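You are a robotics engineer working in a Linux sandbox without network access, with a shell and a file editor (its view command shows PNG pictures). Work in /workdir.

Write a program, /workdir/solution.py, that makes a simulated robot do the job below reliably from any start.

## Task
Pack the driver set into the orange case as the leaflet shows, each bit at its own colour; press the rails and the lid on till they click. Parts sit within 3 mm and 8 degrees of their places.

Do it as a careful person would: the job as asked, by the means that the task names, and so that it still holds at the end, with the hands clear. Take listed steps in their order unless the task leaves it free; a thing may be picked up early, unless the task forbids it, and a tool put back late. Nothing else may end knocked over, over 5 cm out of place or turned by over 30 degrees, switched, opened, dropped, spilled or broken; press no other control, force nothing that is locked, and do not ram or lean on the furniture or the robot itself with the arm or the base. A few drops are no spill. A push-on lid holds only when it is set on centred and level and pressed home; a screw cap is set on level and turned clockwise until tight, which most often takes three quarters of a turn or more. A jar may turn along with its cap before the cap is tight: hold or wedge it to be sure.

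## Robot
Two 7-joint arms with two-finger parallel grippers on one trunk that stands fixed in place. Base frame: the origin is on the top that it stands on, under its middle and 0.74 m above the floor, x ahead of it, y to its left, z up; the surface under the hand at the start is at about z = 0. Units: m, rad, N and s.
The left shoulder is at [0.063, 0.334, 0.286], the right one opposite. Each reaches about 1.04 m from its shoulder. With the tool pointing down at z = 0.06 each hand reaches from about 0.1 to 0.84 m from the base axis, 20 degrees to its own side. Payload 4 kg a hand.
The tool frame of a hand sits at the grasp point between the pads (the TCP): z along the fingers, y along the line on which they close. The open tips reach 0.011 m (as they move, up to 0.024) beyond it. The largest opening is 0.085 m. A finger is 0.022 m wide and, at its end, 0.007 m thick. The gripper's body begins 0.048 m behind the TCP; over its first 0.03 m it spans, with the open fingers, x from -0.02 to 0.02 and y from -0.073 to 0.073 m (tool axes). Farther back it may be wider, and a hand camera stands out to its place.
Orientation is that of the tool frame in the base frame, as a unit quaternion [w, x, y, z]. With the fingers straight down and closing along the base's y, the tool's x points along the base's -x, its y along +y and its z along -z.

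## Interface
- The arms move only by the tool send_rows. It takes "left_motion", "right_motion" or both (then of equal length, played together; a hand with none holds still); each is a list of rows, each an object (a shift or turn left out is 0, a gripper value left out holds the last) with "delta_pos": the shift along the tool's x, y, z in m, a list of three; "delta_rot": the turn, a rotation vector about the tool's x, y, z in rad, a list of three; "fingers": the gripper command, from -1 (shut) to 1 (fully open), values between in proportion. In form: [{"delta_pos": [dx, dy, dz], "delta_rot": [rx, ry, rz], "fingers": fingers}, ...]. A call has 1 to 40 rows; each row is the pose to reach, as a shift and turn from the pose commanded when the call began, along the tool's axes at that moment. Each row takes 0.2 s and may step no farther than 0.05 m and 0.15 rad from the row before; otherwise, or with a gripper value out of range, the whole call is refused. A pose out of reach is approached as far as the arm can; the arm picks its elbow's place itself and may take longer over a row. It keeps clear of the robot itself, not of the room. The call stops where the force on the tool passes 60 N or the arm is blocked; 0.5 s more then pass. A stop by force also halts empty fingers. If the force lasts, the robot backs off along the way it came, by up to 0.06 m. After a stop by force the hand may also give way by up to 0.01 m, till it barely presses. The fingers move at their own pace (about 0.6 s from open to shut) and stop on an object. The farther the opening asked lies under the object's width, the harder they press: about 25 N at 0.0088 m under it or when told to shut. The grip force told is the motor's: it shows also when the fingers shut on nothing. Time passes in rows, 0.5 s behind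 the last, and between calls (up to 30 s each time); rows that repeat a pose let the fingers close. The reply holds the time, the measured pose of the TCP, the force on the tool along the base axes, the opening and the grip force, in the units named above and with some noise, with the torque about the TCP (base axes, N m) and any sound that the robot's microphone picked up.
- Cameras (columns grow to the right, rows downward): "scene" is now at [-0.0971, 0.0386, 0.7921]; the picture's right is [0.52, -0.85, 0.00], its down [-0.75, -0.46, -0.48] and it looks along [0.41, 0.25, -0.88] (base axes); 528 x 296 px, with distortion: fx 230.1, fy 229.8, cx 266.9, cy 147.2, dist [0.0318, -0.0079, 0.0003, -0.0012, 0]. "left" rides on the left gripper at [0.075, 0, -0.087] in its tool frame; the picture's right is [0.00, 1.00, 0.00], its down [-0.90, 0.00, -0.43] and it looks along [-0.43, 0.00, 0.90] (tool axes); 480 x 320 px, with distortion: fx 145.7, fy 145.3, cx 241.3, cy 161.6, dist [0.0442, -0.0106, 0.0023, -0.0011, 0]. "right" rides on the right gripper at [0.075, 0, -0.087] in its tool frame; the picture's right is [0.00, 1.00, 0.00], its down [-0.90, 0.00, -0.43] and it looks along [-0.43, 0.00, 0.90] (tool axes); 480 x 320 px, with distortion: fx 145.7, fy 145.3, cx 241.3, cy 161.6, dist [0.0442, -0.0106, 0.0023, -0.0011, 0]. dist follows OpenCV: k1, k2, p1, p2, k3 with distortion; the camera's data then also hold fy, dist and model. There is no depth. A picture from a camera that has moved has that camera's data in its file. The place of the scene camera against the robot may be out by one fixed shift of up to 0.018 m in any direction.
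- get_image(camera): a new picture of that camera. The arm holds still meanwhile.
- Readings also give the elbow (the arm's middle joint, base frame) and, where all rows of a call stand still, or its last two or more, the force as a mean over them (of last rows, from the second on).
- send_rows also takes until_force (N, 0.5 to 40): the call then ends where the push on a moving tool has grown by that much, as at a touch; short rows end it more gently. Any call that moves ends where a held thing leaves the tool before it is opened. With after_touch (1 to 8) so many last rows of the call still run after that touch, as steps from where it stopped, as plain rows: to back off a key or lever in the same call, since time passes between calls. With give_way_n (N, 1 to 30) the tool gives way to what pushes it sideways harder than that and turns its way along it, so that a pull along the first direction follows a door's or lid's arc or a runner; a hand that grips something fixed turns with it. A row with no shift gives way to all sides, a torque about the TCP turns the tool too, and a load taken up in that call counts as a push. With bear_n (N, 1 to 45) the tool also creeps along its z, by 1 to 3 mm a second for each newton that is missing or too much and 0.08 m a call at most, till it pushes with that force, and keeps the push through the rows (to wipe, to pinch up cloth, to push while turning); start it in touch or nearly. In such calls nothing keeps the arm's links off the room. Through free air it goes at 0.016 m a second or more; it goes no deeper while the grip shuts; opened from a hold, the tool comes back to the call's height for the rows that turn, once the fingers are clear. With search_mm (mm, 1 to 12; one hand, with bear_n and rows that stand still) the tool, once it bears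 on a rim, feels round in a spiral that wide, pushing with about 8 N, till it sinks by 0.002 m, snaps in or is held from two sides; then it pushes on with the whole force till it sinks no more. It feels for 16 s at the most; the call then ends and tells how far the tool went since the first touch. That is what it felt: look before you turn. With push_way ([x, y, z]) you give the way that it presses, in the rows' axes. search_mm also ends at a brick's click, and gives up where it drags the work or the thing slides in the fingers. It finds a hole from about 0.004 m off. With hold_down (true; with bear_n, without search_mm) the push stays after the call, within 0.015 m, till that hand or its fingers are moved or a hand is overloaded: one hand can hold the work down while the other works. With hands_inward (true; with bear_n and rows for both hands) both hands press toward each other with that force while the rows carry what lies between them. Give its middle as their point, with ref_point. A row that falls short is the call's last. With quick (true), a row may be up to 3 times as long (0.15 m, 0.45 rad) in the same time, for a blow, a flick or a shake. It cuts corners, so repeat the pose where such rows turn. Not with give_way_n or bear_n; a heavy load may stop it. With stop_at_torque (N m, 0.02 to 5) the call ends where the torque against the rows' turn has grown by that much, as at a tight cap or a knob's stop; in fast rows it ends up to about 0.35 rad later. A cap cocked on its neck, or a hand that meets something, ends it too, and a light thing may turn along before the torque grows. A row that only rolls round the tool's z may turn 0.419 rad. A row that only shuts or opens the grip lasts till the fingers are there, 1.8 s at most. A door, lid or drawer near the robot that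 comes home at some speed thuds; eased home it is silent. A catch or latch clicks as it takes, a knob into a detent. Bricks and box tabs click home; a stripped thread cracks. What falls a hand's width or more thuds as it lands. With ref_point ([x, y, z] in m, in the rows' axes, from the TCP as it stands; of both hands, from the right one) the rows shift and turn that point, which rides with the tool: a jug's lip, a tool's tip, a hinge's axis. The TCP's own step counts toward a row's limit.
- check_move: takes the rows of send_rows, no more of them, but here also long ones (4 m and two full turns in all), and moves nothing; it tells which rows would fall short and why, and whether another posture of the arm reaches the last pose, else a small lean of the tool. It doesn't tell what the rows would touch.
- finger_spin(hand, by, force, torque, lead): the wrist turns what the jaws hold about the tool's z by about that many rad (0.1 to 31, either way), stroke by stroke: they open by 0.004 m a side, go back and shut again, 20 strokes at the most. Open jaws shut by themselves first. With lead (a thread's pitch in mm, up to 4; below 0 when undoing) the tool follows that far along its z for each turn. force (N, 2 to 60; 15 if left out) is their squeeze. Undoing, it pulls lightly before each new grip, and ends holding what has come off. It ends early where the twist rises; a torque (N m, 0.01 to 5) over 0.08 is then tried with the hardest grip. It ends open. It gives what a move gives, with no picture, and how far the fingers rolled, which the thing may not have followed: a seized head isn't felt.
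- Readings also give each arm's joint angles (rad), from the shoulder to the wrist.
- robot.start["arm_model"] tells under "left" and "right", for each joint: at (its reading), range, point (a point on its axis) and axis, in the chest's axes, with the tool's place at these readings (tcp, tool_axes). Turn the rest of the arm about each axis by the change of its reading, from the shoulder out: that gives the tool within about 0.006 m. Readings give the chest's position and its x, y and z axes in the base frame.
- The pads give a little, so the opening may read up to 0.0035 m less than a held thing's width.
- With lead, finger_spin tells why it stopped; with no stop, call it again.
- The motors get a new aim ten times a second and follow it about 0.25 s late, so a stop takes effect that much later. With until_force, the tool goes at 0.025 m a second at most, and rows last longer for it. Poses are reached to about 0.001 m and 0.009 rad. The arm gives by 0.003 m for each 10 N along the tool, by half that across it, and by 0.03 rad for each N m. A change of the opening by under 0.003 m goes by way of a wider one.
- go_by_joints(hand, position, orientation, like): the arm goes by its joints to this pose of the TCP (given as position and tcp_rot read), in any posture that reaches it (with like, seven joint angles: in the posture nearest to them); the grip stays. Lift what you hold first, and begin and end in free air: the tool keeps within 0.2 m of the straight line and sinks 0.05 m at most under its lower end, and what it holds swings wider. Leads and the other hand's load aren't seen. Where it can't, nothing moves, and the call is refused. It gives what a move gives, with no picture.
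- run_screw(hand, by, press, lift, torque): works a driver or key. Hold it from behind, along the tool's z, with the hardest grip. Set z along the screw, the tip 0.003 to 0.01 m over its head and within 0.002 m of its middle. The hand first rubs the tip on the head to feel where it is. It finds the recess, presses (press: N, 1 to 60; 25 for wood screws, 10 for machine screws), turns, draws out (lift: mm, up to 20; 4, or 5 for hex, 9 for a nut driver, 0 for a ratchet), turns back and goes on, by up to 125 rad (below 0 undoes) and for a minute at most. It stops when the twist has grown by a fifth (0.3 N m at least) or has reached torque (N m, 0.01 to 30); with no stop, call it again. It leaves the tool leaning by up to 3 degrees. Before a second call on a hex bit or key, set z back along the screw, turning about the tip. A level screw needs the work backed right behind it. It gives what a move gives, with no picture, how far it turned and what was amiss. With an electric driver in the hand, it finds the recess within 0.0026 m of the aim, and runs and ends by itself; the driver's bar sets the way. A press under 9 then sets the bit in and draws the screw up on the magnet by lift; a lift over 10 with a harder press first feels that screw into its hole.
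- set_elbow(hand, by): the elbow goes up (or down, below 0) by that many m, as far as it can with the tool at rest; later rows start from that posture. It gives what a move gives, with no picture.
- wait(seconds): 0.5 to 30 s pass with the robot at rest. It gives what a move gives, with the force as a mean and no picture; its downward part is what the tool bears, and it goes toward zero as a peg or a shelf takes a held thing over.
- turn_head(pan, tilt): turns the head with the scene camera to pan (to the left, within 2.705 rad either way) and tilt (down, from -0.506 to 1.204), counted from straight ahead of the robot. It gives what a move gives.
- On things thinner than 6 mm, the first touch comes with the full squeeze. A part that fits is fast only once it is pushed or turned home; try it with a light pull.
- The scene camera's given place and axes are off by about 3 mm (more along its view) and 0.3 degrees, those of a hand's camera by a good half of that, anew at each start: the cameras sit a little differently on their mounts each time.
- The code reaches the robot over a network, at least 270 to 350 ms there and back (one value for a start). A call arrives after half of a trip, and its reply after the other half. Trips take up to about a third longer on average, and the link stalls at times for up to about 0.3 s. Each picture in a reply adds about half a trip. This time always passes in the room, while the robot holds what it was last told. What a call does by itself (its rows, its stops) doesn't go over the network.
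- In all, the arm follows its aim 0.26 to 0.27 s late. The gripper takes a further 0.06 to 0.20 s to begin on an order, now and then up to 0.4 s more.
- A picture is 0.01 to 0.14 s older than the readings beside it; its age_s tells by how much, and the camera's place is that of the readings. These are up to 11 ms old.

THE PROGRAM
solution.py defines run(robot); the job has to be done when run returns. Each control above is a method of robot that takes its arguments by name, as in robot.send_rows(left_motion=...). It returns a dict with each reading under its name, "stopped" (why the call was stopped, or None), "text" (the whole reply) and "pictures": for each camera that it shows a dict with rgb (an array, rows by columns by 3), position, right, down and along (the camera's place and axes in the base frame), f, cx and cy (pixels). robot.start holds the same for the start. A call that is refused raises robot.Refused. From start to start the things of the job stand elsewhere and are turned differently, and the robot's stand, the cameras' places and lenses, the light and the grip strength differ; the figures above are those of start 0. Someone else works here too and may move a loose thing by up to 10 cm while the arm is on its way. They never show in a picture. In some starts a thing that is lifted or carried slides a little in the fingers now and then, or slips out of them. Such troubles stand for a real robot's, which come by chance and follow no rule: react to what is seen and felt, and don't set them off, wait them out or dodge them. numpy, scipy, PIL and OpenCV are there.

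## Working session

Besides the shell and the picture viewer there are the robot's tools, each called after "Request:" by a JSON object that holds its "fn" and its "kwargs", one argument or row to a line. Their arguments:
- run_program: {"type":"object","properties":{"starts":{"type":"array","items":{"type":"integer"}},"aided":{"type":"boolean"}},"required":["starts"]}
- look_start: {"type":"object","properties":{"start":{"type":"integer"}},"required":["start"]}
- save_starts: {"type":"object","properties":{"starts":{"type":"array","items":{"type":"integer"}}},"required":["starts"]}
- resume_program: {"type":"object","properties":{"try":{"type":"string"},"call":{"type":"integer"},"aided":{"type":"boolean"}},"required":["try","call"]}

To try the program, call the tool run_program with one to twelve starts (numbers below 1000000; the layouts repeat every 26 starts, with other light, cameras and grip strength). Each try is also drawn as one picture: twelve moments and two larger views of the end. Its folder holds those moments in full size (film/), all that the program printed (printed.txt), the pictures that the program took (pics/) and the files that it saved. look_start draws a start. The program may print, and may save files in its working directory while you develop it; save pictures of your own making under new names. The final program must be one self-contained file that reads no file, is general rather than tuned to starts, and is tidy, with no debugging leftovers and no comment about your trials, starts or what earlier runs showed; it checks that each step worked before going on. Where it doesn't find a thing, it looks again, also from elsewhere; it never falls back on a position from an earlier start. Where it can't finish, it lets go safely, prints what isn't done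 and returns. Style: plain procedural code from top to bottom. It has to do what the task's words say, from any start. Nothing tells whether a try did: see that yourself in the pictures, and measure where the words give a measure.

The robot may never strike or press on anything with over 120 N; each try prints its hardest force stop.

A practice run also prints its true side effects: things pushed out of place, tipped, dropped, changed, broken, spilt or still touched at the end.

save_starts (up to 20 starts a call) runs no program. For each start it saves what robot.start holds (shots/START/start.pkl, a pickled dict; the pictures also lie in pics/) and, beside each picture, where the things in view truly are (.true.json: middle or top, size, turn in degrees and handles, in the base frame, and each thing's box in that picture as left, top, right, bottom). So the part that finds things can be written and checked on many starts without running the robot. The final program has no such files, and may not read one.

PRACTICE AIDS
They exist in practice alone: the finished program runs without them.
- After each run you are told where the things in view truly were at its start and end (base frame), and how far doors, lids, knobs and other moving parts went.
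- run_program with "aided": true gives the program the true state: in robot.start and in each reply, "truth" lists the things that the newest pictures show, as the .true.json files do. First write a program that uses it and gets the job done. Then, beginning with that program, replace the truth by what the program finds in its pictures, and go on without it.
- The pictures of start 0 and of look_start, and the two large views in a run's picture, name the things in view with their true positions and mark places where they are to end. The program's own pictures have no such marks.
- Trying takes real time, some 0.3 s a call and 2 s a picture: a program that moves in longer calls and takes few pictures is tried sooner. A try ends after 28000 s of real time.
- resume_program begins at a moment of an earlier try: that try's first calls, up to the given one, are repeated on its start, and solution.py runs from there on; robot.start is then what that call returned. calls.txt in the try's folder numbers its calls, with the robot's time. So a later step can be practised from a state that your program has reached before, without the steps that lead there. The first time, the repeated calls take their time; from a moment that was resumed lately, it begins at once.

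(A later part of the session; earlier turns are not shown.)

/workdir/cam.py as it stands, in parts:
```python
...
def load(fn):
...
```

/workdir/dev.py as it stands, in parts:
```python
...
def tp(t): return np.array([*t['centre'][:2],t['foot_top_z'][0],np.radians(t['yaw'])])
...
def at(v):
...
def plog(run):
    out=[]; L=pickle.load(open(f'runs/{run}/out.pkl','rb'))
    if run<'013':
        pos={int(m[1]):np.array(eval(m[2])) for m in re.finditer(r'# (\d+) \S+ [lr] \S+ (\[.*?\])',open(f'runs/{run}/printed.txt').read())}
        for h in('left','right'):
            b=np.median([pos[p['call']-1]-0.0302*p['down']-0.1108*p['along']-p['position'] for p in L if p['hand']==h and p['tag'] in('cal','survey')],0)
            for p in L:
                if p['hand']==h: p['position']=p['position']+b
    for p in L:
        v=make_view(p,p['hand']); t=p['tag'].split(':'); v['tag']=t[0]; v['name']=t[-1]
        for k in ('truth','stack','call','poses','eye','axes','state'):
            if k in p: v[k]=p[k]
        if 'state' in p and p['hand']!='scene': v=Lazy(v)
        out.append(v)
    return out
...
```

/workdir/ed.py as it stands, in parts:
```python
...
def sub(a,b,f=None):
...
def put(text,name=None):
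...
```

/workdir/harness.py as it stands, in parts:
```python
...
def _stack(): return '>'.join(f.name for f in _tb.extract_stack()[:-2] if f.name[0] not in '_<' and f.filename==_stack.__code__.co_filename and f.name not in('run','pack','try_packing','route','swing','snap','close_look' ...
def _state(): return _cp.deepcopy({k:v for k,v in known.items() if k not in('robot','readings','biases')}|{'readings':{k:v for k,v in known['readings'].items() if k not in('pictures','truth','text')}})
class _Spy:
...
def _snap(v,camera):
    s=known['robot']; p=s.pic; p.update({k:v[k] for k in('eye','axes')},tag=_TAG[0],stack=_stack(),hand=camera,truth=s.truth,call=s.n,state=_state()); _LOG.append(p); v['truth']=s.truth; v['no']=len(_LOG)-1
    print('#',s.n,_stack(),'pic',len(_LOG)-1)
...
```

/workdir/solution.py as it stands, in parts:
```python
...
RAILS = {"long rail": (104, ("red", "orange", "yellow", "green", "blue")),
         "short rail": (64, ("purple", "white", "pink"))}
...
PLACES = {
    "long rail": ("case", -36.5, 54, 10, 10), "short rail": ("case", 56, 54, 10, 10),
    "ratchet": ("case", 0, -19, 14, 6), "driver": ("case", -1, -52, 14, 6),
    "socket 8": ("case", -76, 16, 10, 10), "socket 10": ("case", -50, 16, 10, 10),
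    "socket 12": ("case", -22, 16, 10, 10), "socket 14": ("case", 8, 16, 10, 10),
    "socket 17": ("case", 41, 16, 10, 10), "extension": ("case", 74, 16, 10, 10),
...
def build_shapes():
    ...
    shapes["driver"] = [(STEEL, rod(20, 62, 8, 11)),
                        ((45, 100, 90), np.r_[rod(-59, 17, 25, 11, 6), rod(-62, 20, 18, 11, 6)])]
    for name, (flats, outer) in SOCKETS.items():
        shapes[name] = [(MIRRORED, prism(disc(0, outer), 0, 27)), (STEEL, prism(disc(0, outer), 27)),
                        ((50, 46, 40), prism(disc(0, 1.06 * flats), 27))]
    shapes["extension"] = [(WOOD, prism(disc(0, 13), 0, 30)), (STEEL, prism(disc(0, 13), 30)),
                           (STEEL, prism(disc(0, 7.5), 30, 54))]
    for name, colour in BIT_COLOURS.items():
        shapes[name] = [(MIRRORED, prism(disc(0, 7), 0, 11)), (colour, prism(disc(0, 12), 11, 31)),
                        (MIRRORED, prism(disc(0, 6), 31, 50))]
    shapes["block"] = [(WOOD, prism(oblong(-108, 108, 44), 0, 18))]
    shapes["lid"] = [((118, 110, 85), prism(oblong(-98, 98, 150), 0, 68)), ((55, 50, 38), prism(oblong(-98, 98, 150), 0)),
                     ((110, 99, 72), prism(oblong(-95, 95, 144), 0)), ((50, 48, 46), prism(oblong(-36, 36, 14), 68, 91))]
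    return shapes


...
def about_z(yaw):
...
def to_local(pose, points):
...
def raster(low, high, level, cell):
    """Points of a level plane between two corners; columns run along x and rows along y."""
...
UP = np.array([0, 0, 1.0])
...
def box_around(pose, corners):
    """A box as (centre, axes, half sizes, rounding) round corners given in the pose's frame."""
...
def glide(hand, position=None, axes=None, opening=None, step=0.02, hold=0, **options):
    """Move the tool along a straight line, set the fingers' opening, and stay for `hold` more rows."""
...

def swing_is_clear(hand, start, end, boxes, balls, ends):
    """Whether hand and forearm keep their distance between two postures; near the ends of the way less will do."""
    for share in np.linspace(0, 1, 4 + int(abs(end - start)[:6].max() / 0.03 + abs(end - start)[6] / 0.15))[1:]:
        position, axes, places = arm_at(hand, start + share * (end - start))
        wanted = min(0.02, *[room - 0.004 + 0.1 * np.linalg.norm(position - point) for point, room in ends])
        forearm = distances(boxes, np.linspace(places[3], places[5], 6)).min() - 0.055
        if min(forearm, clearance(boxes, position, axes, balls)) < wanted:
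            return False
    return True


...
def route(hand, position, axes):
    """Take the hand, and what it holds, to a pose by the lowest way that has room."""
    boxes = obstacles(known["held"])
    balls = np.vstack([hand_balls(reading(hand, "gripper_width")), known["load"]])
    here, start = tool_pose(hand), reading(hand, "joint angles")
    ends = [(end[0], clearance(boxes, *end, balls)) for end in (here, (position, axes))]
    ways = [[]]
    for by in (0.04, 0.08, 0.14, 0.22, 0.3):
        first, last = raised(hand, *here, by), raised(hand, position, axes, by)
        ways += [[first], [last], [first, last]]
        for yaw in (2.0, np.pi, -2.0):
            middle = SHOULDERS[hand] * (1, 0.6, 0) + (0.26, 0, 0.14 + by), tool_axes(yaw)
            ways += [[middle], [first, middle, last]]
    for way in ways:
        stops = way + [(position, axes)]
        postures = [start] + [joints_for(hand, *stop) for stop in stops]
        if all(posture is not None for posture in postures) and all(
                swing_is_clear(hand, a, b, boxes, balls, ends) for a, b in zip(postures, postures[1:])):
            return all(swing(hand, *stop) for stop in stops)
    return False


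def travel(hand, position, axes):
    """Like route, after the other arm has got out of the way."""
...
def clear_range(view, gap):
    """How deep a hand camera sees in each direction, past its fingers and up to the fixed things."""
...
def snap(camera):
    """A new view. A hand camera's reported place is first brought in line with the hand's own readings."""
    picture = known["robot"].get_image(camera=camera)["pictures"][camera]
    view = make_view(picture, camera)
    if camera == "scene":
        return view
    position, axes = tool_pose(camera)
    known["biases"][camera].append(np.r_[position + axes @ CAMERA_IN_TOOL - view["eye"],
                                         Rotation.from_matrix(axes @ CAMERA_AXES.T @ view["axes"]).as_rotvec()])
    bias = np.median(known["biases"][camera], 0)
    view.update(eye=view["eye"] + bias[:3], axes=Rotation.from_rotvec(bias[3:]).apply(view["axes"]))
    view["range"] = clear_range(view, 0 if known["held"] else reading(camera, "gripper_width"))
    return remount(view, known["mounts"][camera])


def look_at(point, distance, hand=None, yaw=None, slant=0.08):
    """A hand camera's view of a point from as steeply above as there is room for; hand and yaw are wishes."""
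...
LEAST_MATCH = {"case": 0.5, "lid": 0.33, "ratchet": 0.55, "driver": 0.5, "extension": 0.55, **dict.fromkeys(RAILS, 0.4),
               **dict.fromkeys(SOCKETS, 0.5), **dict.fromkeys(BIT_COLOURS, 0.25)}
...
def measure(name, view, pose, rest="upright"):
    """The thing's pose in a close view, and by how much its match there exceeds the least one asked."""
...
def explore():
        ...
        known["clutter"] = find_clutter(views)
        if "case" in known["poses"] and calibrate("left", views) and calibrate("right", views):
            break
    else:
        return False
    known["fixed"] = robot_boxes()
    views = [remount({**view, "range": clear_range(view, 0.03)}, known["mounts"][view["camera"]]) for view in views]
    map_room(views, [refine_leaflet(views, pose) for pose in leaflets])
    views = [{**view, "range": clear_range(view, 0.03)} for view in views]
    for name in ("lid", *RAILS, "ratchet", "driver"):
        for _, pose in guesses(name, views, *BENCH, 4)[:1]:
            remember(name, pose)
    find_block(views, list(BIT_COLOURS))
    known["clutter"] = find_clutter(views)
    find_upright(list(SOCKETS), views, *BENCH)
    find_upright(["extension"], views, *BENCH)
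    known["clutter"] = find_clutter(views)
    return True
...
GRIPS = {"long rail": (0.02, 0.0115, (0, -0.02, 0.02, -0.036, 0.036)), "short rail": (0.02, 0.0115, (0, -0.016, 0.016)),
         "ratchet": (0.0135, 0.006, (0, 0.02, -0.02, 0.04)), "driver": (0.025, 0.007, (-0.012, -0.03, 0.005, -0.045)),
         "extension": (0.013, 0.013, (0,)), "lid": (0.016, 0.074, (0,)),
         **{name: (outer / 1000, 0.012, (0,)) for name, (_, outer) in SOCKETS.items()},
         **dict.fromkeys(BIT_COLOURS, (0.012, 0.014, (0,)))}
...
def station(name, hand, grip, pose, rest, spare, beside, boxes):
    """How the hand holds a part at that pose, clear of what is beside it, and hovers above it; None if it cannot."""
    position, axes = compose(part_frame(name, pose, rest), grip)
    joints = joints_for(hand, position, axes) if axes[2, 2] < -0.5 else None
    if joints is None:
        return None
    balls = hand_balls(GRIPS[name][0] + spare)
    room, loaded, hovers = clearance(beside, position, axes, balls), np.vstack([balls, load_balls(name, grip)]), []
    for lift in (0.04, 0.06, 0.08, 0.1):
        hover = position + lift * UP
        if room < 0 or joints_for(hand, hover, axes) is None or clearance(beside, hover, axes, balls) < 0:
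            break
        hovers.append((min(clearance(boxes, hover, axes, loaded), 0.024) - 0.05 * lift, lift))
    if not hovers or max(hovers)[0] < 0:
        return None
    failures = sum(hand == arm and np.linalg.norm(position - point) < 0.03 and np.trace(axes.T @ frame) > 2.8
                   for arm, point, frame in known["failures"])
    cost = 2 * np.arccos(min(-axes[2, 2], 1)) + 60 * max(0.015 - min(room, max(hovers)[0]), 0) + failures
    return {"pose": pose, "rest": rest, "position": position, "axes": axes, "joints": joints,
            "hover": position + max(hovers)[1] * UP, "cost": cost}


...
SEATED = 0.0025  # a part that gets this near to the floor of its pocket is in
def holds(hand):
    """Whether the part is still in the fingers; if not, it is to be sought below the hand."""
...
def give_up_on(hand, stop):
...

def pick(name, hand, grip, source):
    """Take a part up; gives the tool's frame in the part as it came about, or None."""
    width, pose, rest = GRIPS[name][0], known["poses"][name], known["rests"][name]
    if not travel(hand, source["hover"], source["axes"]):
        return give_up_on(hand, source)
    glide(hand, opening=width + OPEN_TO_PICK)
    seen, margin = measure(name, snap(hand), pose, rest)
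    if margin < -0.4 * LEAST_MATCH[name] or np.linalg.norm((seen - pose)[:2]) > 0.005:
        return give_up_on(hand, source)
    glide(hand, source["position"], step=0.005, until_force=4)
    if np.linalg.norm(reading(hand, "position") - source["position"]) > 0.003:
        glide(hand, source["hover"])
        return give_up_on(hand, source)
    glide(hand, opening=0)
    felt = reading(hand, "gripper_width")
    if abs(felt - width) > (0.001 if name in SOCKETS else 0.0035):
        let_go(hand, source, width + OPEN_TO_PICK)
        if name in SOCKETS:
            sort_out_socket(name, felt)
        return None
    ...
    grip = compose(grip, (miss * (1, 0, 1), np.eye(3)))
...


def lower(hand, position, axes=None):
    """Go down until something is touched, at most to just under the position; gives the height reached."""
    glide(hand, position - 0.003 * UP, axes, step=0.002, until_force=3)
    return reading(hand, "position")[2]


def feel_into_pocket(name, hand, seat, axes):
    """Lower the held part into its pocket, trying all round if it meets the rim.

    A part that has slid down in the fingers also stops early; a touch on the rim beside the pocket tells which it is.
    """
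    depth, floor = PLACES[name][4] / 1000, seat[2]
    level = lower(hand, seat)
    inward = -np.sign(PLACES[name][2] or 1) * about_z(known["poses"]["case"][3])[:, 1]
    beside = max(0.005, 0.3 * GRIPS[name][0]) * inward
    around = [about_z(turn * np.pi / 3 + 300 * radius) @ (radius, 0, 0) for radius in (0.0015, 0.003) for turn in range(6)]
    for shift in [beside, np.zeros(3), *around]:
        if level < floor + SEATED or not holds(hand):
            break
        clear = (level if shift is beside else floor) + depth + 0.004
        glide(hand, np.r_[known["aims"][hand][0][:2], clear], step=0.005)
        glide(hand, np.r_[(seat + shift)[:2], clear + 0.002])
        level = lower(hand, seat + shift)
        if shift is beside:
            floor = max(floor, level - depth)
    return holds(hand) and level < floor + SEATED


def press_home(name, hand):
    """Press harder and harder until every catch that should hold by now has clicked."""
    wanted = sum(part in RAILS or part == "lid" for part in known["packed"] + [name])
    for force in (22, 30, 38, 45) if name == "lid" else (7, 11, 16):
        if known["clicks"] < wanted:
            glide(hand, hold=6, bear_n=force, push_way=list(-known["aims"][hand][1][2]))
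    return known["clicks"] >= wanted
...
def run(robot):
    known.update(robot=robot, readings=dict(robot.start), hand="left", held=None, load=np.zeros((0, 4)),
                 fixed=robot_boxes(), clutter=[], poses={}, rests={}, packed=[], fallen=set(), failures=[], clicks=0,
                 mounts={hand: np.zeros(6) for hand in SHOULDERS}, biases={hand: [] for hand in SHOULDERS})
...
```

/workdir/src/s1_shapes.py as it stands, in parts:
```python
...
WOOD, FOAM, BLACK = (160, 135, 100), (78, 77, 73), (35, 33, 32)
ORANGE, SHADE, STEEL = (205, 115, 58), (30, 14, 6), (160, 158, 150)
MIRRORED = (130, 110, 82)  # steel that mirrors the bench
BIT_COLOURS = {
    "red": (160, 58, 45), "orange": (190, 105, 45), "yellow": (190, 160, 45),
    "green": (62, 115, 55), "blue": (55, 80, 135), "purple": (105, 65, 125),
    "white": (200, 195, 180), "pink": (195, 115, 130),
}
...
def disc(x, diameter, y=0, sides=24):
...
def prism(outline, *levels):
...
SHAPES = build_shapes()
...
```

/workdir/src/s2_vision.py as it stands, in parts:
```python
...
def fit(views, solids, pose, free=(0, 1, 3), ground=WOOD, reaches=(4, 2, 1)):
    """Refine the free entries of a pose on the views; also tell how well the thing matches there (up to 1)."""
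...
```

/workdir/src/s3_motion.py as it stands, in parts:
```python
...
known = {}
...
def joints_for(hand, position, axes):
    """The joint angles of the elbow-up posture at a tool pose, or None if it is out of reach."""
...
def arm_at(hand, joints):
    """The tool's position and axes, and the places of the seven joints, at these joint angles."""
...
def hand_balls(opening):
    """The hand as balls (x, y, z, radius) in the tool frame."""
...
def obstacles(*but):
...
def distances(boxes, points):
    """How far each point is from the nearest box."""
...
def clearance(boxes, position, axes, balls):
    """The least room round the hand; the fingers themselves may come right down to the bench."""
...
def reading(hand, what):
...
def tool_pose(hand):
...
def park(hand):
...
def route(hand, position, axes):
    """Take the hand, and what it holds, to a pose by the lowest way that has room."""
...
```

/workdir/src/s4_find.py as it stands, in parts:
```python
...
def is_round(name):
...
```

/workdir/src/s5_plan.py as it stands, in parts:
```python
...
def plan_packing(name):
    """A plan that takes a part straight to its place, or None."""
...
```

View /workdir/tmp/a.png

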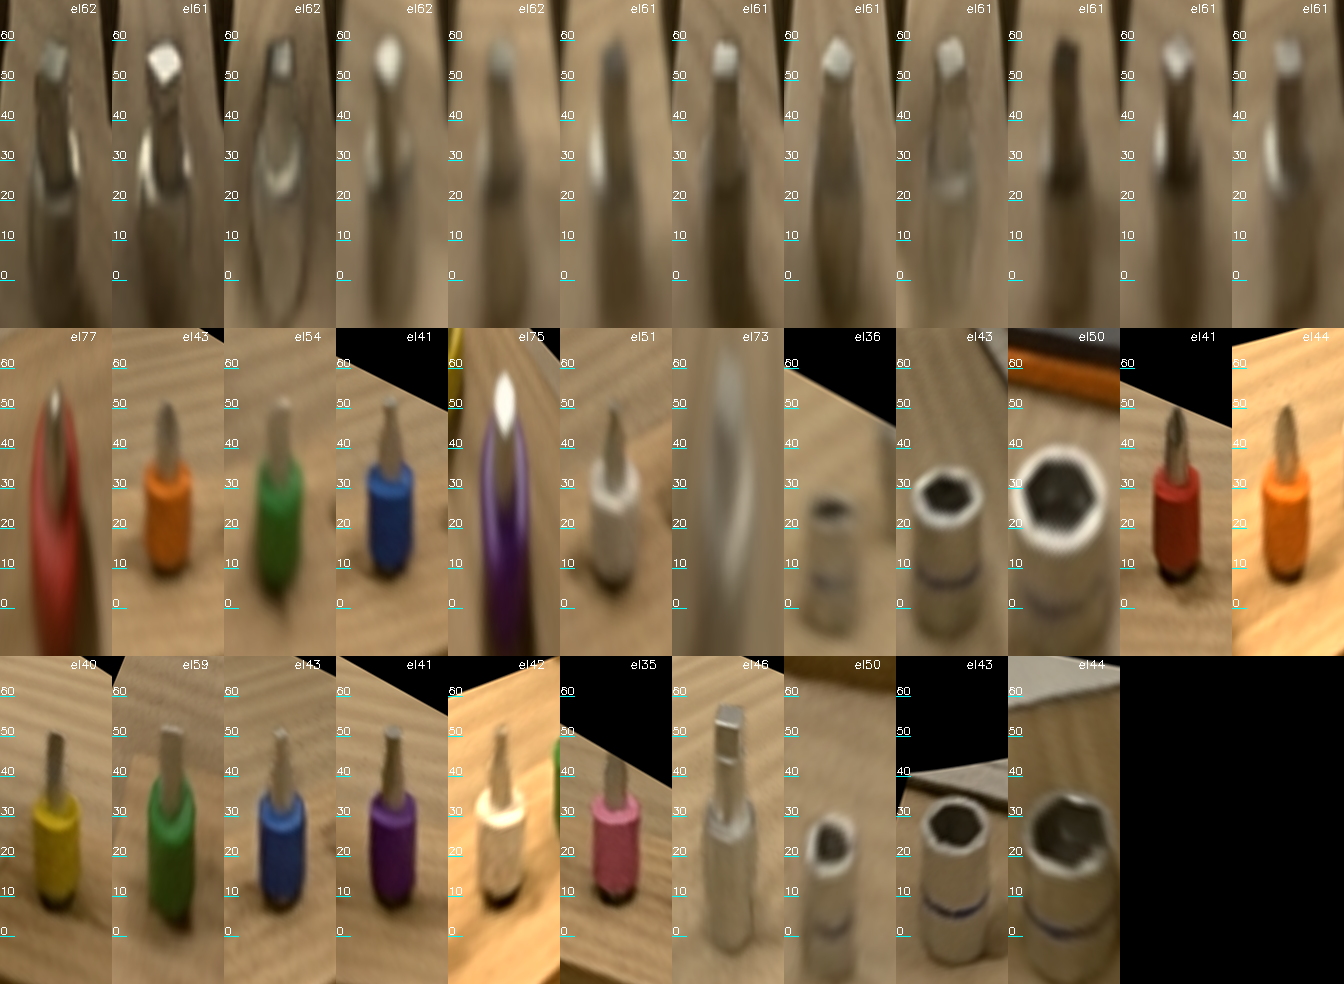

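```bash
cd /workdir && for f in runs/01[345]*/printed.txt; do if grep -q "slipped" $f; then echo "== $f"; grep -B6 "slipped" $f | grep -v "^M\|^PLAN" | sed 's/, / /g; s/>glide//' | cut -c1-190; fi; done; python - <<'P'
from dev import *
V=plog('015_start8'); T={}
for v in V[:30]: T.update(v['truth'])
for n,t in T.items(): print(n,{k:t[k] for k in t if k in('size','foot_top_z','tilt')})
print(T['driver'])
P
```

```text
== runs/015_start10/printed.txt
# 331 pick r 751.0 [0.4692 -0.0322 0.1259] [-0.5 0.4 -0.4] 0.0246 
# 332 pick pic 97
# 333 pick r 755.9 [0.4686 -0.0329 0.0455] [-1.1 1.2 -0.3] 0.0246 
# 334 pick r 757.3 [0.4686 -0.0329 0.0456] [0.0 0.6 -0.4] 0.012 
# 335 pick r 760.1 [0.4686 -0.0327 0.1252] [0.8 0.1 -0.1] 0.0 stopped in row 9 (right hand): the held thing left the tool
The red has slipped out of the fingers.
== runs/015_start16/printed.txt
# 248 pick r 704.3 [0.2117 0.1454 0.0352] [-0.3 -0.9 -0.2] 0.031 
# 249 pick r 705.8 [0.2118 0.1455 0.036] [-0.3 0.2 -0.3] 0.0198 
# 250 pick r 707.6 [0.2118 0.1454 0.0762] [0.0 -0.6 -0.9] 0.0198 
# 251 carry>travel r 709.1 [0.2117 0.1456 0.1168] [0.1 0.3 0.5] 0.0 
# 252 carry>travel r 710.1 [0.2121 0.1451 0.1162] [0.0 0.6 0.3] 0.0 stopped (right hand): the held thing left the tool
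The socket 14 has slipped out of the fingers.
== runs/015_start17/printed.txt
# 160 pick pic 52
# 161 pick r 446.4 [0.3223 -0.0697 0.0309] [0.1 -0.2 0.6] 0.0366 
# 162 pick r 447.9 [0.3223 -0.0696 0.0312] [-0.1 -0.1 0.7] 0.0255 
# 163 pick r 450.5 [0.3216 -0.0699 0.1108] [-0.1 -0.3 -1.2] 0.0255 
# 164 carry>travel r 453.6 [0.2943 0.1504 0.1047] [-0.3 -0.1 -0.4] 0.0 stopped (right hand): the held thing left the tool
The driver has slipped out of the fingers.
== runs/015_start2/printed.txt
# 419 pick l 999.8 [0.3982 0.4704 0.0973] [0.0 -0.2 0.2] 0.0276 
# 420 pick l 1001.2 [0.398 0.4703 0.0972] [-1.1 1.2 2.7] 0.0158 
# 421 pick l 1002.8 [0.3988 0.4706 0.1374] [0.7 -0.8 -2.7] 0.0158 
# 422 carry>travel l 1004.3 [0.3988 0.4707 0.1778] [-0.3 -0.8 -0.2] 0.0003 
# 423 carry>travel l 1005.2 [0.3986 0.4706 0.1773] [-0.8 -0.1 0.2] 0.0003 stopped (left hand): the held thing left the tool
The lid has slipped out of the fingers.
== runs/015_start28/printed.txt
# 105 pick pic 39
# 106 pick r 347.6 [0.6631 -0.1931 0.0365] [0.1 0.4 -0.5] 0.0319 
# 107 pick r 348.9 [0.6632 -0.1933 0.0374] [0.3 -0.8 1.2] 0.0218 
# 108 pick r 350.6 [0.6631 -0.1935 0.0762] [0.7 0.5 -0.4] 0.0217 
# 109 carry>travel r 352.9 [0.5769 -0.2683 0.071] [-0.3 -2.3 0.5] 0.0 stopped (right hand): the held thing left the tool
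The short rail has slipped out of the fingers.
--
# 252 pick r 644.4 [0.3316 0.0108 0.0756] [0.1 -0.3 -0.4] 0.0323 
# 253 pick pic 75
# 254 pick r 647.5 [0.332 0.0108 0.0359] [-0.2 -0.2 -0.4] 0.0323 
# 255 pick r 649.0 [0.332 0.0106 0.0358] [1.0 0.0 0.1] 0.0201 
# 256 pick r 650.9 [0.3323 0.0111 0.0767] [-0.5 -0.4 -0.4] 0.0 
The socket 14 has slipped out of the fingers.
--
# 298 pick r 728.2 [0.1417 -0.0302 0.0971] [-0.6 -0.3 0.3] 0.0253 
# 299 pick pic 87
# 300 pick r 732.2 [0.1419 -0.0303 0.0361] [0.2 -0.2 0.1] 0.0253 
# 301 pick r 733.5 [0.1419 -0.0304 0.0362] [-0.5 0.3 -0.1] 0.0126 
# 302 pick r 735.7 [0.1415 -0.0299 0.0974] [-0.8 0.5 -0.4] 0.0004 
The extension has slipped out of the fingers.
case {'size': [0.196, 0.15, 0.02], 'tilt': 0, 'foot_top_z': [0.0, 0.02]}
red {'size': [0.012, 0.012, 0.05], 'tilt': 0, 'foot_top_z': [0.008, 0.058]}
orange {'size': [0.012, 0.012, 0.05], 'tilt': 0, 'foot_top_z': [0.008, 0.058]}
yellow {'size': [0.012, 0.012, 0.05], 'tilt': 0, 'foot_top_z': [0.008, 0.058]}
green {'size': [0.012, 0.012, 0.05], 'tilt': 0, 'foot_top_z': [0.008, 0.058]}
blue {'size': [0.012, 0.012, 0.05], 'tilt': 0, 'foot_top_z': [0.008, 0.058]}
purple {'size': [0.012, 0.012, 0.05], 'tilt': 0, 'foot_top_z': [0.008, 0.058]}
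white {'size': [0.012, 0.012, 0.05], 'tilt': 0, 'foot_top_z': [0.008, 0.058]}
pink {'size': [0.012, 0.012, 0.05], 'tilt': 0, 'foot_top_z': [0.008, 0.058]}
socket 8 {'size': [0.013, 0.013, 0.027], 'tilt': 0, 'foot_top_z': [0.0, 0.027]}
socket 10 {'size': [0.015, 0.015, 0.027], 'tilt': 0, 'foot_top_z': [0.0, 0.027]}
socket 12 {'size': [0.017, 0.017, 0.027], 'tilt': 0, 'foot_top_z': [0.0, 0.027]}
socket 14 {'size': [0.02, 0.02, 0.027], 'tilt': 0, 'foot_top_z': [0.0, 0.027]}
socket 17 {'size': [0.023, 0.023, 0.027], 'tilt': 0, 'foot_top_z': [0.0, 0.027]}
extension {'size': [0.013, 0.013, 0.054], 'tilt': 0, 'foot_top_z': [0.0, 0.054]}
ratchet {'size': [0.125, 0.025, 0.023], 'tilt': 0, 'foot_top_z': [0.0, 0.023]}
long rail {'size': [0.104, 0.02, 0.022], 'tilt': 0, 'foot_top_z': [0.0, 0.022]}
lid {'size': [0.196, 0.15, 0.091], 'tilt': 0, 'foot_top_z': [0.0, 0.091]}
torch head {'size': [0.049, 0.049, 0.055], 'tilt': 0, 'foot_top_z': [0.0, 0.055]}
burnt lamp module {'size': [0.026, 0.026, 0.024], 'tilt': 0, 'foot_top_z': [0.0, 0.025]}
reflector {'size': [0.038, 0.038, 0.028], 'tilt': 0, 'foot_top_z': [0.0, 0.028]}
long torch body {'size': [0.048, 0.048, 0.116], 'tilt': 0, 'foot_top_z': [0.008, 0.124]}
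leaflet {'size': [0.42, 0.193, 0.265], 'tilt': 0, 'foot_top_z': [0.0, 0.265]}
block {'size': [0.216, 0.044, 0.018], 'tilt': 0, 'foot_top_z': [0.0, 0.018]}
red scrap tray {'size': [0.11, 0.085, 0.022], 'tilt': 0, 'foot_top_z': [0.0, 0.022]}
driver {'size': [0.124, 0.025, 0.022], 'tilt': 0, 'foot_top_z': [0.0, 0.022]}
short rail {'size': [0.064, 0.02, 0.022], 'tilt': 0, 'foot_top_z': [0.0, 0.022]}
{'name': 'teal bit driver', 'centre': [0.19, 0.093, 0.011], 'size': [0.124, 0.025, 0.022], 'yaw': -99.0, 'tilt': 0, 'foot_top_z': [0.0, 0.022]}
```

```bash
cd /workdir && export OMP_NUM_THREADS=1 && cat > mk23.py <<'P'
from dev import *
import os
D=[]
for d in sorted(glob.glob('runs/01[45]*')):
    run=os.path.basename(d); V=plog(run)
    for m in re.finditer(r'^M (\S+) \| (.*?) \| upright pic (\d+) score (\S+)',open(d+'/printed.txt').read(),re.M):
        st,n,i=m[1],m[2],int(m[3]); v=V[i]; t=v['truth'].get(n)
        if st in('pick','locate>inspect') and t and t['tilt']<2 and n!='case':
            at(v)
            if n in known['poses'] and np.hypot(*(known['poses'][n]-tp(t))[:2])<0.005:
                w={k:v[k] for k in v if k not in('state','truth')}; w['rgb']=np.float16(w['rgb']); D.append((run,st,n,tp(t),known['poses'][n],w))
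pickle.dump(D,open('tmp/d23.pkl','wb')); print(len(D))
P
python mk23.py; cat > t23.py <<'P'
from dev import *
D=pickle.load(open('tmp/d23.pkl','rb'))
def ev(names,solids,label):
    for st in('locate>inspect','pick'):
        R=[]
        for run,s,n,t,p,v in D:
            if s==st and n in names:
                v={**v,'rgb':np.float32(v['rgb'])}; so=solids(n)
                q,sc=fit([v],so,t+(0.001,-0.001,0,0),(0,1) if is_round(n) else (0,1,3)); d=(t-np.r_[v['eye'],0])[:2]; d/=np.linalg.norm(d); e=(q-t)[:2]*1000
                o=np.array([d[1],-d[0]]); neg=fit([v],so,t+np.r_[-0.02*d,0,0],(0,1))[1] if n=='extension' else 0
                R.append((sc,e@d,e@o,neg))
        R=np.array(R); print(label,st[-7:],len(R),'score',np.percentile(R[:,0],[0,10,50]),'far %.2f±%.2f side %.2f±%.2f'%(R[:,1].mean(),R[:,1].std(),R[:,2].mean(),R[:,2].std()),'neg',np.percentile(R[:,3],[50,100]))
if __name__=='__main__':
  DK=(112,93,66)
  ev(['extension'],lambda n:SHAPES[n],'old')
  for body in (WOOD,MIRRORED):
    for sh in(STEEL,(150,135,112)):
      for shaft in(MIRRORED,DK):
        ev(['extension'],lambda n:[(body,prism(disc(0,13),0,30)),(sh,prism(disc(0,13),30)),(shaft,prism(disc(0,8),30,43)),(shaft,prism(disc(0,7),43,54)),(STEEL,prism(disc(0,6.5),54))],'%d %d %d'%(body[0],sh[0],shaft[0]))
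  for lo,hi,sh in((11,31,1),(13,30,1),(13,30,0),(13,31,0),(14,31,0)):
    ev(BIT_COLOURS,lambda n:[(MIRRORED,prism(disc(0,7),0,lo))]*sh+[(BIT_COLOURS[n],prism(disc(0,12),lo,hi)),(MIRRORED,prism(disc(0,6),hi,50))],'bit %d %d %d'%(lo,hi,sh))
P
python t23.py
```

```text
603
old inspect 49 score [0.57 0.65 0.71] far -0.08±0.38 side 0.04±0.38 neg [0.01 0.09]
old pick 50 score [-0.25  0.04  0.25] far 0.13±1.16 side -0.45±0.89 neg [0.04 0.23]
160 160 130 inspect 49 score [0.4  0.45 0.53] far 0.22±0.38 side 0.04±0.41 neg [0.01 0.09]
160 160 130 pick 50 score [0.02 0.11 0.39] far 0.63±0.73 side -0.07±0.71 neg [0.09 0.24]
160 160 112 inspect 49 score [0.37 0.43 0.51] far 0.29±0.37 side 0.04±0.41 neg [0.01 0.09]
160 160 112 pick 50 score [-0.03  0.11  0.39] far 0.70±0.76 side -0.06±0.71 neg [0.09 0.26]
160 150 130 inspect 49 score [0.17 0.41 0.51] far 0.59±0.60 side 0.19±0.58 neg [0.02 0.19]
160 150 130 pick 50 score [0.02 0.14 0.45] far 0.58±0.74 side -0.06±0.78 neg [0.13 0.27]
160 150 112 inspect 49 score [0.05 0.3  0.46] far 0.48±0.90 side 0.16±0.84 neg [0.   0.16]
160 150 112 pick 50 score [-0.01  0.12  0.44] far 0.64±0.79 side 0.03±0.75 neg [0.17 0.32]
130 160 130 inspect 49 score [0.37 0.47 0.55] far 0.17±0.36 side 0.03±0.41 neg [0.01 0.09]
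130 160 130 pick 50 score [0.08 0.16 0.4 ] far 0.55±0.62 side -0.08±0.60 neg [0.08 0.16]
130 160 112 inspect 49 score [0.34 0.45 0.53] far 0.22±0.36 side 0.04±0.42 neg [0.01 0.09]
130 160 112 pick 50 score [0.08 0.16 0.4 ] far 0.51±0.75 side -0.07±0.62 neg [0.08 0.19]
130 150 130 inspect 49 score [0.4  0.47 0.54] far 0.39±0.35 side 0.09±0.42 neg [0.02 0.17]
130 150 130 pick 50 score [0.09 0.19 0.43] far 0.52±0.73 side -0.04±0.59 neg [0.1  0.21]
130 150 112 inspect 49 score [0.22 0.39 0.5 ] far 0.46±0.37 side 0.10±0.52 neg [0.   0.15]
130 150 112 pick 50 score [0.05 0.19 0.42] far 0.55±0.74 side -0.00±0.63 neg [0.12 0.25]
bit 11 31 1 inspect 105 score [0.33 0.43 0.56] far 0.18±0.46 side -0.08±0.34 neg [0. 0.]
bit 11 31 1 pick 104 score [0.31 0.36 0.44] far 2.23±0.86 side -0.07±0.46 neg [0. 0.]
bit 13 30 1 inspect 105 score [0.35 0.43 0.57] far 0.16±0.45 side -0.08±0.35 neg [0. 0.]
bit 13 30 1 pick 104 score [0.32 0.38 0.47] far 1.70±0.92 side -0.08±0.45 neg [0. 0.]
bit 13 30 0 inspect 105 score [0.35 0.43 0.57] far 0.17±0.45 side -0.08±0.34 neg [0. 0.]
bit 13 30 0 pick 104 score [0.29 0.35 0.45] far 1.71±0.91 side -0.08±0.46 neg [0. 0.]
bit 13 31 0 inspect 105 score [0.34 0.43 0.57] far 0.14±0.45 side -0.08±0.34 neg [0. 0.]
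bit 13 31 0 pick 104 score [0.28 0.34 0.44] far 1.61±0.87 side -0.08±0.46 neg [0. 0.]
bit 14 31 0 inspect 105 score [0.35 0.43 0.57] far 0.12±0.45 side -0.08±0.35 neg [0. 0.]
bit 14 31 0 pick 104 score [0.28 0.35 0.44] far 1.32±0.89 side -0.08±0.46 neg [0. 0.]
```

```bash
cd /workdir && python seg.py 015_start9 ratchet 60 | tail -22; echo; python seg.py 015_start3 "socket 10" 200 'PLAN|^M|lower|pick|set_down|REFUSED' | cut -c1-150 | head -70
```

```text
220 F>lower l 618.5 [.3695 .3686 .0561] [-.1 1.2 -.7] .0135 touch
221 F l 619.7 [.3691 .3683 .0662] [-.5 .4 -1.2] .0135 
222 F l 62.8 [.374 .3681 .0681] [-.1 -.7 -1.1] .0135 
223 F>lower l 623.2 [.3743 .368 .0566] [-.4 .0 -1.9] .0135 touch
224 F l 624.2 [.374 .3679 .0601] [-.2 .1 -2.3] .0135 
225 F l 625.3 [.369 .3683 .0622] [.1 .8 -1.5] .0135 
226 F>lower l 627.4 [.3695 .3683 .0542] [.3 -.4 1.1] .0135 touch
227 F l 628.6 [.3689 .3683 .0603] [.2 -.9 -1.5] .0135 
228 F l 629.7 [.3702 .3688 .0626] [-1.1 -.8 -.7] .0135 
229 F>lower l 631.9 [.371 .3691 .0538] [-1.0 -.4 .1] .0135 touch
230 F l 633.1 [.3705 .369 .061] [-.6 1.0 -1.6] .0135 
231 F l 634.2 [.3692 .3694 .0624] [-.8 -.1 -1.0] .0135 
232 F>lower l 636.4 [.3693 .37 .0532] [-.5 .3 -.8] .0135 touch
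233 F l 637.7 [.3695 .3703 .0608] [-.2 -.8 -1.1] .0135 
234 F l 638.7 [.3681 .3697 .0624] [.3 -1.0 -.8] .0135 
235 F>lower l 64.9 [.3679 .3695 .0539] [.9 -.3 -1.2] .0135 touch
236 F l 642.1 [.3681 .3694 .0604] [.3 -.1 -1.1] .0135 
237 F l 643.1 [.3676 .3679 .0626] [.3 .4 -1.0] .0135 
238 F>lower l 645.3 [.3679 .3683 .0535] [.0 .4 -2.1] .0135 touch
239 F l 646.5 [.3678 .3681 .0598] [.4 .8 -1.6] .0135 
240 F l 647.6 [.3695 .3677 .0622] [.8 .1 -1.7] .0135 
241 F>lower l 649.8 [.3685 .3665 .0529] [.2 .1 -1.6] .0135 touch

M inspect | socket 10 pic 59 score .73 shift .6 err .1 -.5 .0 -.0 tilt 0
PLAN socket 10 ('left' 'pitch' [-.0 -.0] 'cost' [.0 .0] 'lift' [.04 .06] array([ .0891 -.1435 . -.0262]) array([.4265 .2186 .01 7.7452]) 'upright' 'up
201 pick>travel>park r 534.8 [.0597 -.6803 .3198] [.3 .1 -.2] .0193 
202 pick>travel l 543.9 [.0889 -.1441 .076] [.7 .0 -.5] .03 
203 pick l 545.5 [.089 -.1439 .0758] [-.3 .2 -.4] .0267 
205 pick pic 60
M pick | socket 10 pic 60 score .73 shift .3 err -.1 -.2 .0 -.0 tilt 0
206 pick l 549.3 [.0891 -.1428 .0367] [-.2 -.3 -.1] .0267 
207 pick l 55.8 [.0891 -.143 .037] [.6 -.5 1.1] .0147 
208 pick l 552.7 [.0896 -.1432 .0775] [.2 .2 -.3] .0147 
M insert>track_case | case pic 61 score .61 shift 1.0 err -.3 -.4 -.0 .2 tilt 0
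212 F>lower l 564.2 [.4262 .2191 .0559] [.2 -.1 .0] .0147 touch
215 F>lower l 569.8 [.4215 .2199 .0568] [.2 .7 .2] .0147 touch
218 F>lower l 573.7 [.4255 .2184 .0569] [.0 .0 -.5] .0147 touch
221 F>lower l 577.7 [.4289 .2193 .0569] [.0 .2 -.4] .0147 touch
224 F>lower l 581.9 [.4259 .2209 .0567] [.1 -.7 -.1] .0147 touch
227 F>lower l 586.2 [.4241 .2196 .0569] [.5 .1 .6] .0147 touch
230 F>lower l 59.2 [.4258 .218 .0569] [.1 1.2 .8] .0147 touch
233 F>lower l 594.6 [.4266 .2177 .0569] [-.5 .2 .2] .0147 touch
236 F>lower l 598.5 [.4271 .2181 .0567] [-.4 -.4 .9] .0147 touch
239 F>lower l 602.9 [.4285 .2209 .0568] [-.3 -.4 .2] .0147 touch
242 F>lower l 606.8 [.425 .2222 .0567] [-.6 -.1 1.0] .0147 touch
245 F>lower l 611.1 [.4238 .2203 .0569] [.7 .3 .4] .0147 touch
248 F>lower l 615.3 [.4243 .2163 .0568] [-.6 .4 -.3] .0147 touch
251 F>lower l 619.4 [.4275 .2159 .0568] [.2 .4 1.0] .0147 touch
254 F>lower l 623.4 [.4282 .2182 .0569] [-.6 .4 .6] .0147 touch
257 set_down>lower l 634.6 [.0883 -.1437 .0369] [.5 -.3 .8] .0147 touch
258 set_down>let_go l 635.9 [.0882 -.1438 .0368] [.2 .1 .7] .0269 
259 set_down>let_go l 637.6 [.0876 -.144 .0778] [-.2 .6 -.3] .0269 
M inspect | case pic 62 score .63 shift .2 err -.1 -.5 -.0 .2 tilt 0
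M inspect | socket 10 pic 63 score .80 shift 1.1 err .0 .3 .0 -.0 tilt 0
PLAN socket 10 ('left' 'pitch' [-.0 -.0] 'cost' [.0 .0] 'lift' [.04 .06] array([ .088 -.1437 . .4974]) array([.4268 .2192 .01 4.593 ]) 'upright' 'upri
M inspect | socket 10 pic 64 score .82 shift .1 err -.1 .4 .0 -.0 tilt 0
PLAN socket 10 ('left' 'pitch' [-.0 -.0] 'cost' [.0 .0] 'lift' [.04 .06] array([ .0879 -.1436 . 4.1626]) array([.4268 .2192 .01 7.7346]) 'upright' 'up
M inspect | socket 10 pic 65 score .81 shift .0 err -.1 .4 .0 -.0 tilt 0
PLAN socket 10 ('left' 'pitch' [-.0 -.0] 'cost' [.0 .0] 'lift' [.04 .06] array([ .0879 -.1436 . 1.5446]) array([.4268 .2192 .01 4.593 ]) 'upright' 'up
M inspect | socket 10 pic 66 score .82 shift .1 err -.0 .3 .0 -.0 tilt 0
PLAN socket 10 ('left' 'pitch' [-.0 -.0] 'cost' [.0 .0] 'lift' [.04 .06] array([ .088 -.1437 . 2.0682]) array([.4268 .2192 .01 4.593 ]) 'upright' 'upr
M inspect | socket 10 pic 67 score .82 shift .1 err -.0 .4 .0 -.0 tilt 0
PLAN socket 10 ('left' 'pitch' [-.0 -.0] 'cost' [.0 .0] 'lift' [.04 .06] array([ .088 -.1436 . -.0262]) array([.4268 .2192 .01 4.593 ]) 'upright' 'upr
M inspect | socket 10 pic 68 score .82 shift .1 err -.1 .4 .0 -.0 tilt 0
PLAN socket 10 ('left' 'pitch' [-.0 -.0] 'cost' [.0 .0] 'lift' [.04 .06] array([ .0879 -.1436 . 5.7334]) array([.4268 .2192 .01 7.7346]) 'upright' 'up
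M inspect | socket 10 pic 69 score .81 shift .2 err -.2 .3 .0 -.0 tilt 0
PLAN socket 10 ('left' 'pitch' [-.0 -.0] 'cost' [.0 .0] 'lift' [.04 .06] array([ .0878 -.1437 . 2.5918]) array([.4268 .2192 .01 7.7346]) 'upright' 'up
```

```bash
cd /workdir && export OMP_NUM_THREADS=1 && python seg.py 015_start3 "socket 10" 200 | tail -32 | head -14 | cut -c1-150; cat > t24.py <<'P'
from dev import *
import dev
V=plog('015_start3'); at(V[64])
class R: start=pickle.load(open(glob.glob('shots/*/start.pkl')[0],'rb'))
known['robot']=R
hand='right'; boxes=obstacles(None); st=reading(hand,'joint angles'); p,a,pl=arm_at(hand,st)
print(V[64]['camera'],tool_pose(hand),st,joints_for(hand,*tool_pose(hand)),pl, distances(boxes,np.linspace(pl[3],pl[5],6))-0.055, clearance(boxes,p,a,hand_balls(0.02))*1000)
dev.swing=lambda h,p,a: print('swing',p) or True
print(park('right'))
P
python t24.py
```

```text
260 inspect>L l 641.6 [.3753 .2224 .1924] [.4 -.3 .1] .0269 
261 inspect>look_at pic 62
M inspect | case pic 62 score .63 shift .2 err -.1 -.5 -.0 .2 tilt 0
262 inspect>L l 646.1 [.1501 -.1435 .1051] [.4 -.4 .6] .0269 
263 inspect>look_at pic 63
M inspect | socket 10 pic 63 score .80 shift 1.1 err .0 .3 .0 -.0 tilt 0
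PLAN socket 10 ('left' 'pitch' [-.0 -.0] 'cost' [.0 .0] 'lift' [.04 .06] array([ .088 -.1437 . .4974]) array([.4268 .2192 .01 4.593 ]) 'upright' 'upri
264 inspect>L l 648.9 [.1493 -.1441 .1053] [.8 .0 .2] .0269 
265 inspect>look_at pic 64
M inspect | socket 10 pic 64 score .82 shift .1 err -.1 .4 .0 -.0 tilt 0
PLAN socket 10 ('left' 'pitch' [-.0 -.0] 'cost' [.0 .0] 'lift' [.04 .06] array([ .0879 -.1436 . 4.1626]) array([.4268 .2192 .01 7.7346]) 'upright' 'up
266 inspect>L l 651.7 [.1494 -.144 .1052] [-.3 .3 -.4] .0269 
267 inspect>look_at pic 65
M inspect | socket 10 pic 65 score .81 shift .0 err -.1 .4 .0 -.0 tilt 0
left (array([ 0.06, -0.68,  0.32]), array([[-0., -1., -0.],
       [-1.,  0.,  0.],
       [-0.,  0., -1.]])) [-1.5   0.11  0.08  1.71 -0.01  1.33  0.01] [-1.57  0.11  0.    1.7   0.    1.33 -0.  ] [[ 0.06 -0.33  0.16]
 [ 0.05 -0.33  0.29]
 [ 0.05 -0.35  0.49]
 [ 0.06 -0.38  0.7 ]
 [ 0.06 -0.58  0.65]
 [ 0.06 -0.68  0.63]
 [ 0.06 -0.68  0.46]] [0.24 0.24 0.25 0.27 0.3  0.33] 231.13776460103776
True
```

```bash
cd /workdir && export OMP_NUM_THREADS=1 && cat >> t24.py <<'P'
hand='left'; st=reading(hand,'joint angles'); p,a,pl=arm_at(hand,st)
print(tool_pose(hand),st,joints_for(hand,*tool_pose(hand)), distances(boxes,np.linspace(pl[3],pl[5],6))-0.055, clearance(boxes,p,a,hand_balls(0.02))*1000)
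h,g,s,t=plan_packing('socket 10'); print(h,s['hover'],s['joints'])
p,a,pl=arm_at(hand,joints_for(hand,s['hover'],s['axes'])); print((p-s['hover'])*1000,distances(boxes,np.linspace(pl[3],pl[5],6))-0.055,clearance(boxes,p,a,hand_balls(0.027))*1000,clearance(boxes,s['hover'],a,hand_balls(0.027))*1000)
print(route(h,s['hover'],s['axes']))
P
python t24.py | tail -7; ls shots
```

```text
True
(array([ 0.15, -0.14,  0.11]), array([[-1., -0., -0.],
       [-0.,  1.,  0.],
       [-0.,  0., -1.]])) [ 1.34  0.64 -0.06  1.67  0.05  0.84  1.72] [1.38 0.63 0.   1.67 0.   0.84 1.75] [0.08 0.07 0.07 0.08 0.11 0.09] 62.35824807044261
left [ 0.09 -0.14  0.08] [1.51 0.74 0.   1.75 0.   0.65 0.61]
[-1.28 -0.33 -0.2 ] [0.04 0.02 0.02 0.03 0.06 0.07] 22.799234216257858 23.30222601576953
False
0
1
10
11
12
13
14
15
16
17
18
19
2
20
21
22
23
24
25
3
4
5
6
7
8
9
```

```bash
cd /workdir && cp -r src src_v15 && python - <<'P'
from ed import *
sub("prism(disc(0, 7), 0, 11)), (colour, prism(disc(0, 12), 11, 31)),","prism(disc(0, 7), 0, 13)), (colour, prism(disc(0, 12), 13, 31)),")
put('''
def forearm_room(hand, joints, boxes):
    places = arm_at(hand, joints)[2]
    return distances(boxes, np.linspace(places[3], places[5], 6)).min() - 0.055


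def swing_is_clear(hand, start, end, boxes, balls, ends):
    """Whether hand and forearm keep their distance between two postures; near the ends of the way less will do."""
    for share in np.linspace(0, 1, 4 + int(abs(end - start)[:6].max() / 0.03 + abs(end - start)[6] / 0.15))[1:]:
        joints = start + share * (end - start)
        position, axes, _ = arm_at(hand, joints)
        wanted = np.min([rooms - 0.004 + 0.1 * np.linalg.norm(position - point) for point, rooms in ends], 0)
        rooms = clearance(boxes, position, axes, balls), forearm_room(hand, joints, boxes)
        if (rooms < np.minimum(wanted, 0.02)).any():
            return False
    return True
''','swing_is_clear')
sub('''    here, start = tool_pose(hand), reading(hand, "joint angles")
    ends = [(end[0], clearance(boxes, *end, balls)) for end in (here, (position, axes))]
''','''    here, start, end = tool_pose(hand), reading(hand, "joint angles"), joints_for(hand, position, axes)
    ends = [(pose[0], np.array([clearance(boxes, *pose, balls), forearm_room(hand, joints, boxes)]))
            for pose, joints in ((here, start), ((position, axes), end))]
''')
sub('''    if not hovers or max(hovers)[0] < 0:
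        return None
''','''    if not hovers:
        return None
    room = min(room, max(hovers)[0], forearm_room(hand, joints, boxes) - 0.005)
    if room < 0:
        return None
''')
sub("0.015 - min(room, max(hovers)[0]), 0)","0.015 - room, 0)")
sub('''    seen, margin = measure(name, snap(hand), pose, rest)
    if margin < -0.4 * LEAST_MATCH[name] or np.linalg.norm((seen - pose)[:2]) > 0.005:
        return give_up_on(hand, source)
''','''    if not still_there(name, snap(hand)):
        return None
''')
sub('''    width, pose, rest = GRIPS[name][0], known["poses"][name], known["rests"][name]
''','''    width = GRIPS[name][0]
''')
sub('''def pick(name''','''def still_there(name, view):
    """Check from over a part that nobody has moved it. A place doubted once and then seen again is trusted."""
    pose = known["poses"][name]
    seen, margin = measure(name, view, pose, known["rests"][name])
    if margin > -0.4 * LEAST_MATCH[name] and np.hypot(*(seen - pose)[:2]) < 0.005:
        return True
    doubted, known["doubted"] = known["doubted"], pose
    return doubted is not None and np.hypot(*(doubted - pose)[:2]) < 0.003


def pick(name''')
sub('fallen=set(), failures=[], clicks=0,','fallen=set(), failures=[], clicks=0, doubted=None,')
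put('''
def feel_into_pocket(name, hand, seat, axes):
    """Lower the held part into its pocket; where it meets the rim, try where the pocket is likeliest now.

    A part that has slid down in the fingers also stops early; a touch on the rim beside the pocket tells which it is.
    """
    depth, first = PLACES[name][4] / 1000, lower(hand, seat)
    if first[2] < seat[2] + SEATED or not holds(hand):
        return holds(hand)
    inward = -np.sign(PLACES[name][2] or 1) * about_z(known["poses"]["case"][3])[:, 1]
    beside = seat + max(0.006, 0.3 * GRIPS[name][0]) * inward
    glide(hand, first + (depth + 0.004) * UP, step=0.005)
    glide(hand, np.r_[beside[:2], first[2] + depth + 0.006])
    touch, rim = first, lower(hand, beside)[2]
    shifts = raster((-0.005, -0.005), (0.0051, 0.0051), 0, 0.0002)
    belief = (1 + ((shifts @ axes / (0.001, 0.0007, 0.001)) ** 2).sum(-1)) ** -2
    for _ in range(25):
        if touch[2] < max(seat[2], rim - depth) + SEATED or not holds(hand):
            return holds(hand)
        rim = min(rim, touch[2])
        belief *= 1 - 0.95 / (1 + (np.linalg.norm((seat + shifts - touch)[..., :2], axis=-1) / 0.0007) ** 4)
        aim = seat + shifts.reshape(-1, 3)[cv2.GaussianBlur(belief, (0, 0), 2.5).argmax()]
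        if reading(hand, "position")[2] < seat[2] + depth - 0.002:
            glide(hand, np.r_[touch[:2], seat[2] + depth], step=0.005)
        glide(hand, np.r_[aim[:2], reading(hand, "position")[2] + 0.005], step=0.004)
        touch = lower(hand, aim)
    return False
''')
sub('''gives the height reached."""
    glide(hand, position - 0.003 * UP, axes, step=0.002, until_force=3)
    return reading(hand, "position")[2]''','''gives the position reached."""
    glide(hand, position - 0.003 * UP, axes, step=0.002, until_force=3)
    return reading(hand, "position")''')
sub('''    view["range"] = clear_range(view, 0 if known["held"] else reading(camera, "gripper_width"))
''','''    view["range"] = clear_range(view, 0 if known["held"] else reading(camera, "gripper_width"))
    view["tool"] = known["aims"][camera]
''')
sub('''    views = [{**view, "range": clear_range(view, 0.03)} for view in views]
''','''    views = known["surveyed"] = [{**view, "range": clear_range(view, 0.03)} for view in views]
''')
P
sed -i "s/if k not in('robot','readings','biases')/if k not in('robot','readings','biases','surveyed')/; s/p.update({k:v\[k\] for k in('eye','axes')}/p.update({k:v[k] for k in('eye','axes','tool') if k in v}/" harness.py
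sed -i "s/'eye','axes','state'):/'eye','axes','state','tool'):/" dev.py
cat > inject.py <<'P'
# ======== drop injection (dev only)
_DROP=dict(p=0.7,skip=True,rail=0.25); _DONE=set(); _carry=carry; _RNG=[]
def _drop(hand,stop):
    name=known['held']
    if not _RNG: _RNG.append(np.random.default_rng(int(abs(known['robot'].start['left_position'][0])*1e6+known['robot'].start['pictures']['scene']['rgb'].sum())))
    g=_RNG[0]
    if name and name not in _DONE and reading(hand,'gripper_width')>0.004:
        _DONE.add(name)
        if g.random()<(_DROP['rail'] if name in RAILS else _DROP.get(name,_DROP['p'])):
            p,a=known['aims'][hand]; way=(stop['hover']-p)*(1,1,0); s=max(0,min(1,g.uniform(-0.6,1.1))); boxes=obstacles(name); balls=np.vstack([hand_balls(0.04),known['load']]); w=GRIPS[name][0]+0.012
            for up in (0,0.02,0.04,0.06,0.08,0.1):
                if s==0 or all(joints_for(hand,q,a) is not None and clearance(boxes,q,a,balls)>0.012 and forearm_room(hand,joints_for(hand,q,a),boxes)>0.01 for q in p+up*UP+np.linspace(0,s,20)[:,None]*way): break
            else: s,up=0,0.04
            if up: glide(hand,p+up*UP)
            L=s*np.linalg.norm(way)
            if L>0.1: glide(hand,p+up*UP+way*s*(1-0.09/L))
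            glide(hand,p+up*UP+s*way,opening=w,step=0.025,hold=2); glide(hand,opening=0); glide(hand,opening=0,hold=3)
            print('DROP',name,'share %.2f'%s,'at',reading(hand,'position'))
            if _DROP['skip']: _collect(name,hand,p)
    return _carry(hand,stop)
class _Skip(Exception): pass
def _collect(name,hand,p):
    q=reading(hand,'position'); holds(hand); known['poses'].pop(name); glide(hand,opening=0.03); _T.pop(name,None)
    S=sorted(known['surveyed'],key=lambda v:np.hypot(*(v['eye']-q)[:2]))
    _TAG[0]='re:'+name
    for v in S[:2]:
        if travel(v['camera'],*v['tool']): glide(v['camera'],opening=0.03); snap(v['camera'])
    t=_T.get(name); print('FELL',name,t,'in case frame',t and to_local(known['poses']['case'],t['centre']),'block',t and 'block' in known['poses'] and to_local(known['poses']['block'],t['centre']),'dist %.3f'%np.hypot(*(q-t['centre'])[:2]) if t else '')
    if t and t['centre'][2]>-0.01:
        c=np.array(t['centre']); _TAG[0]='top:'+name; look_at(c+0.01*UP,0.165)
        _TAG[0]='side:'+name
        for d in ((0.06,0,0),(-0.03,0.05,0),(-0.03,-0.05,0)): look_at(c+d,0.175)
        known['clutter'].append(box_around(np.r_[c,0],np.array([(-0.015,-0.015,-0.01),(0.015,0.015,t['foot_top_z'][1]-c[2])])))
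    _TAG[0]=''; raise _Skip()
carry=_drop; _pack0=pack
def pack(name):
    if PLACES[name][0] not in known['packed']+['case'] and _DROP['skip']: _DROP[name]=1
    if name=='lid' and _DROP['skip']: _DROP[name]=1
    try: return _pack0(name)
    except _Skip: print('PACK',name,'| skipped clicks'); return False
P
cat src/s*.py harness.py inject.py > solution.py; python -c "import ast;ast.parse(open('solution.py').read())"; export OMP_NUM_THREADS=1; python t24.py | tail -2
```

```text
swing [ 0.09 -0.14  0.08]
True
```

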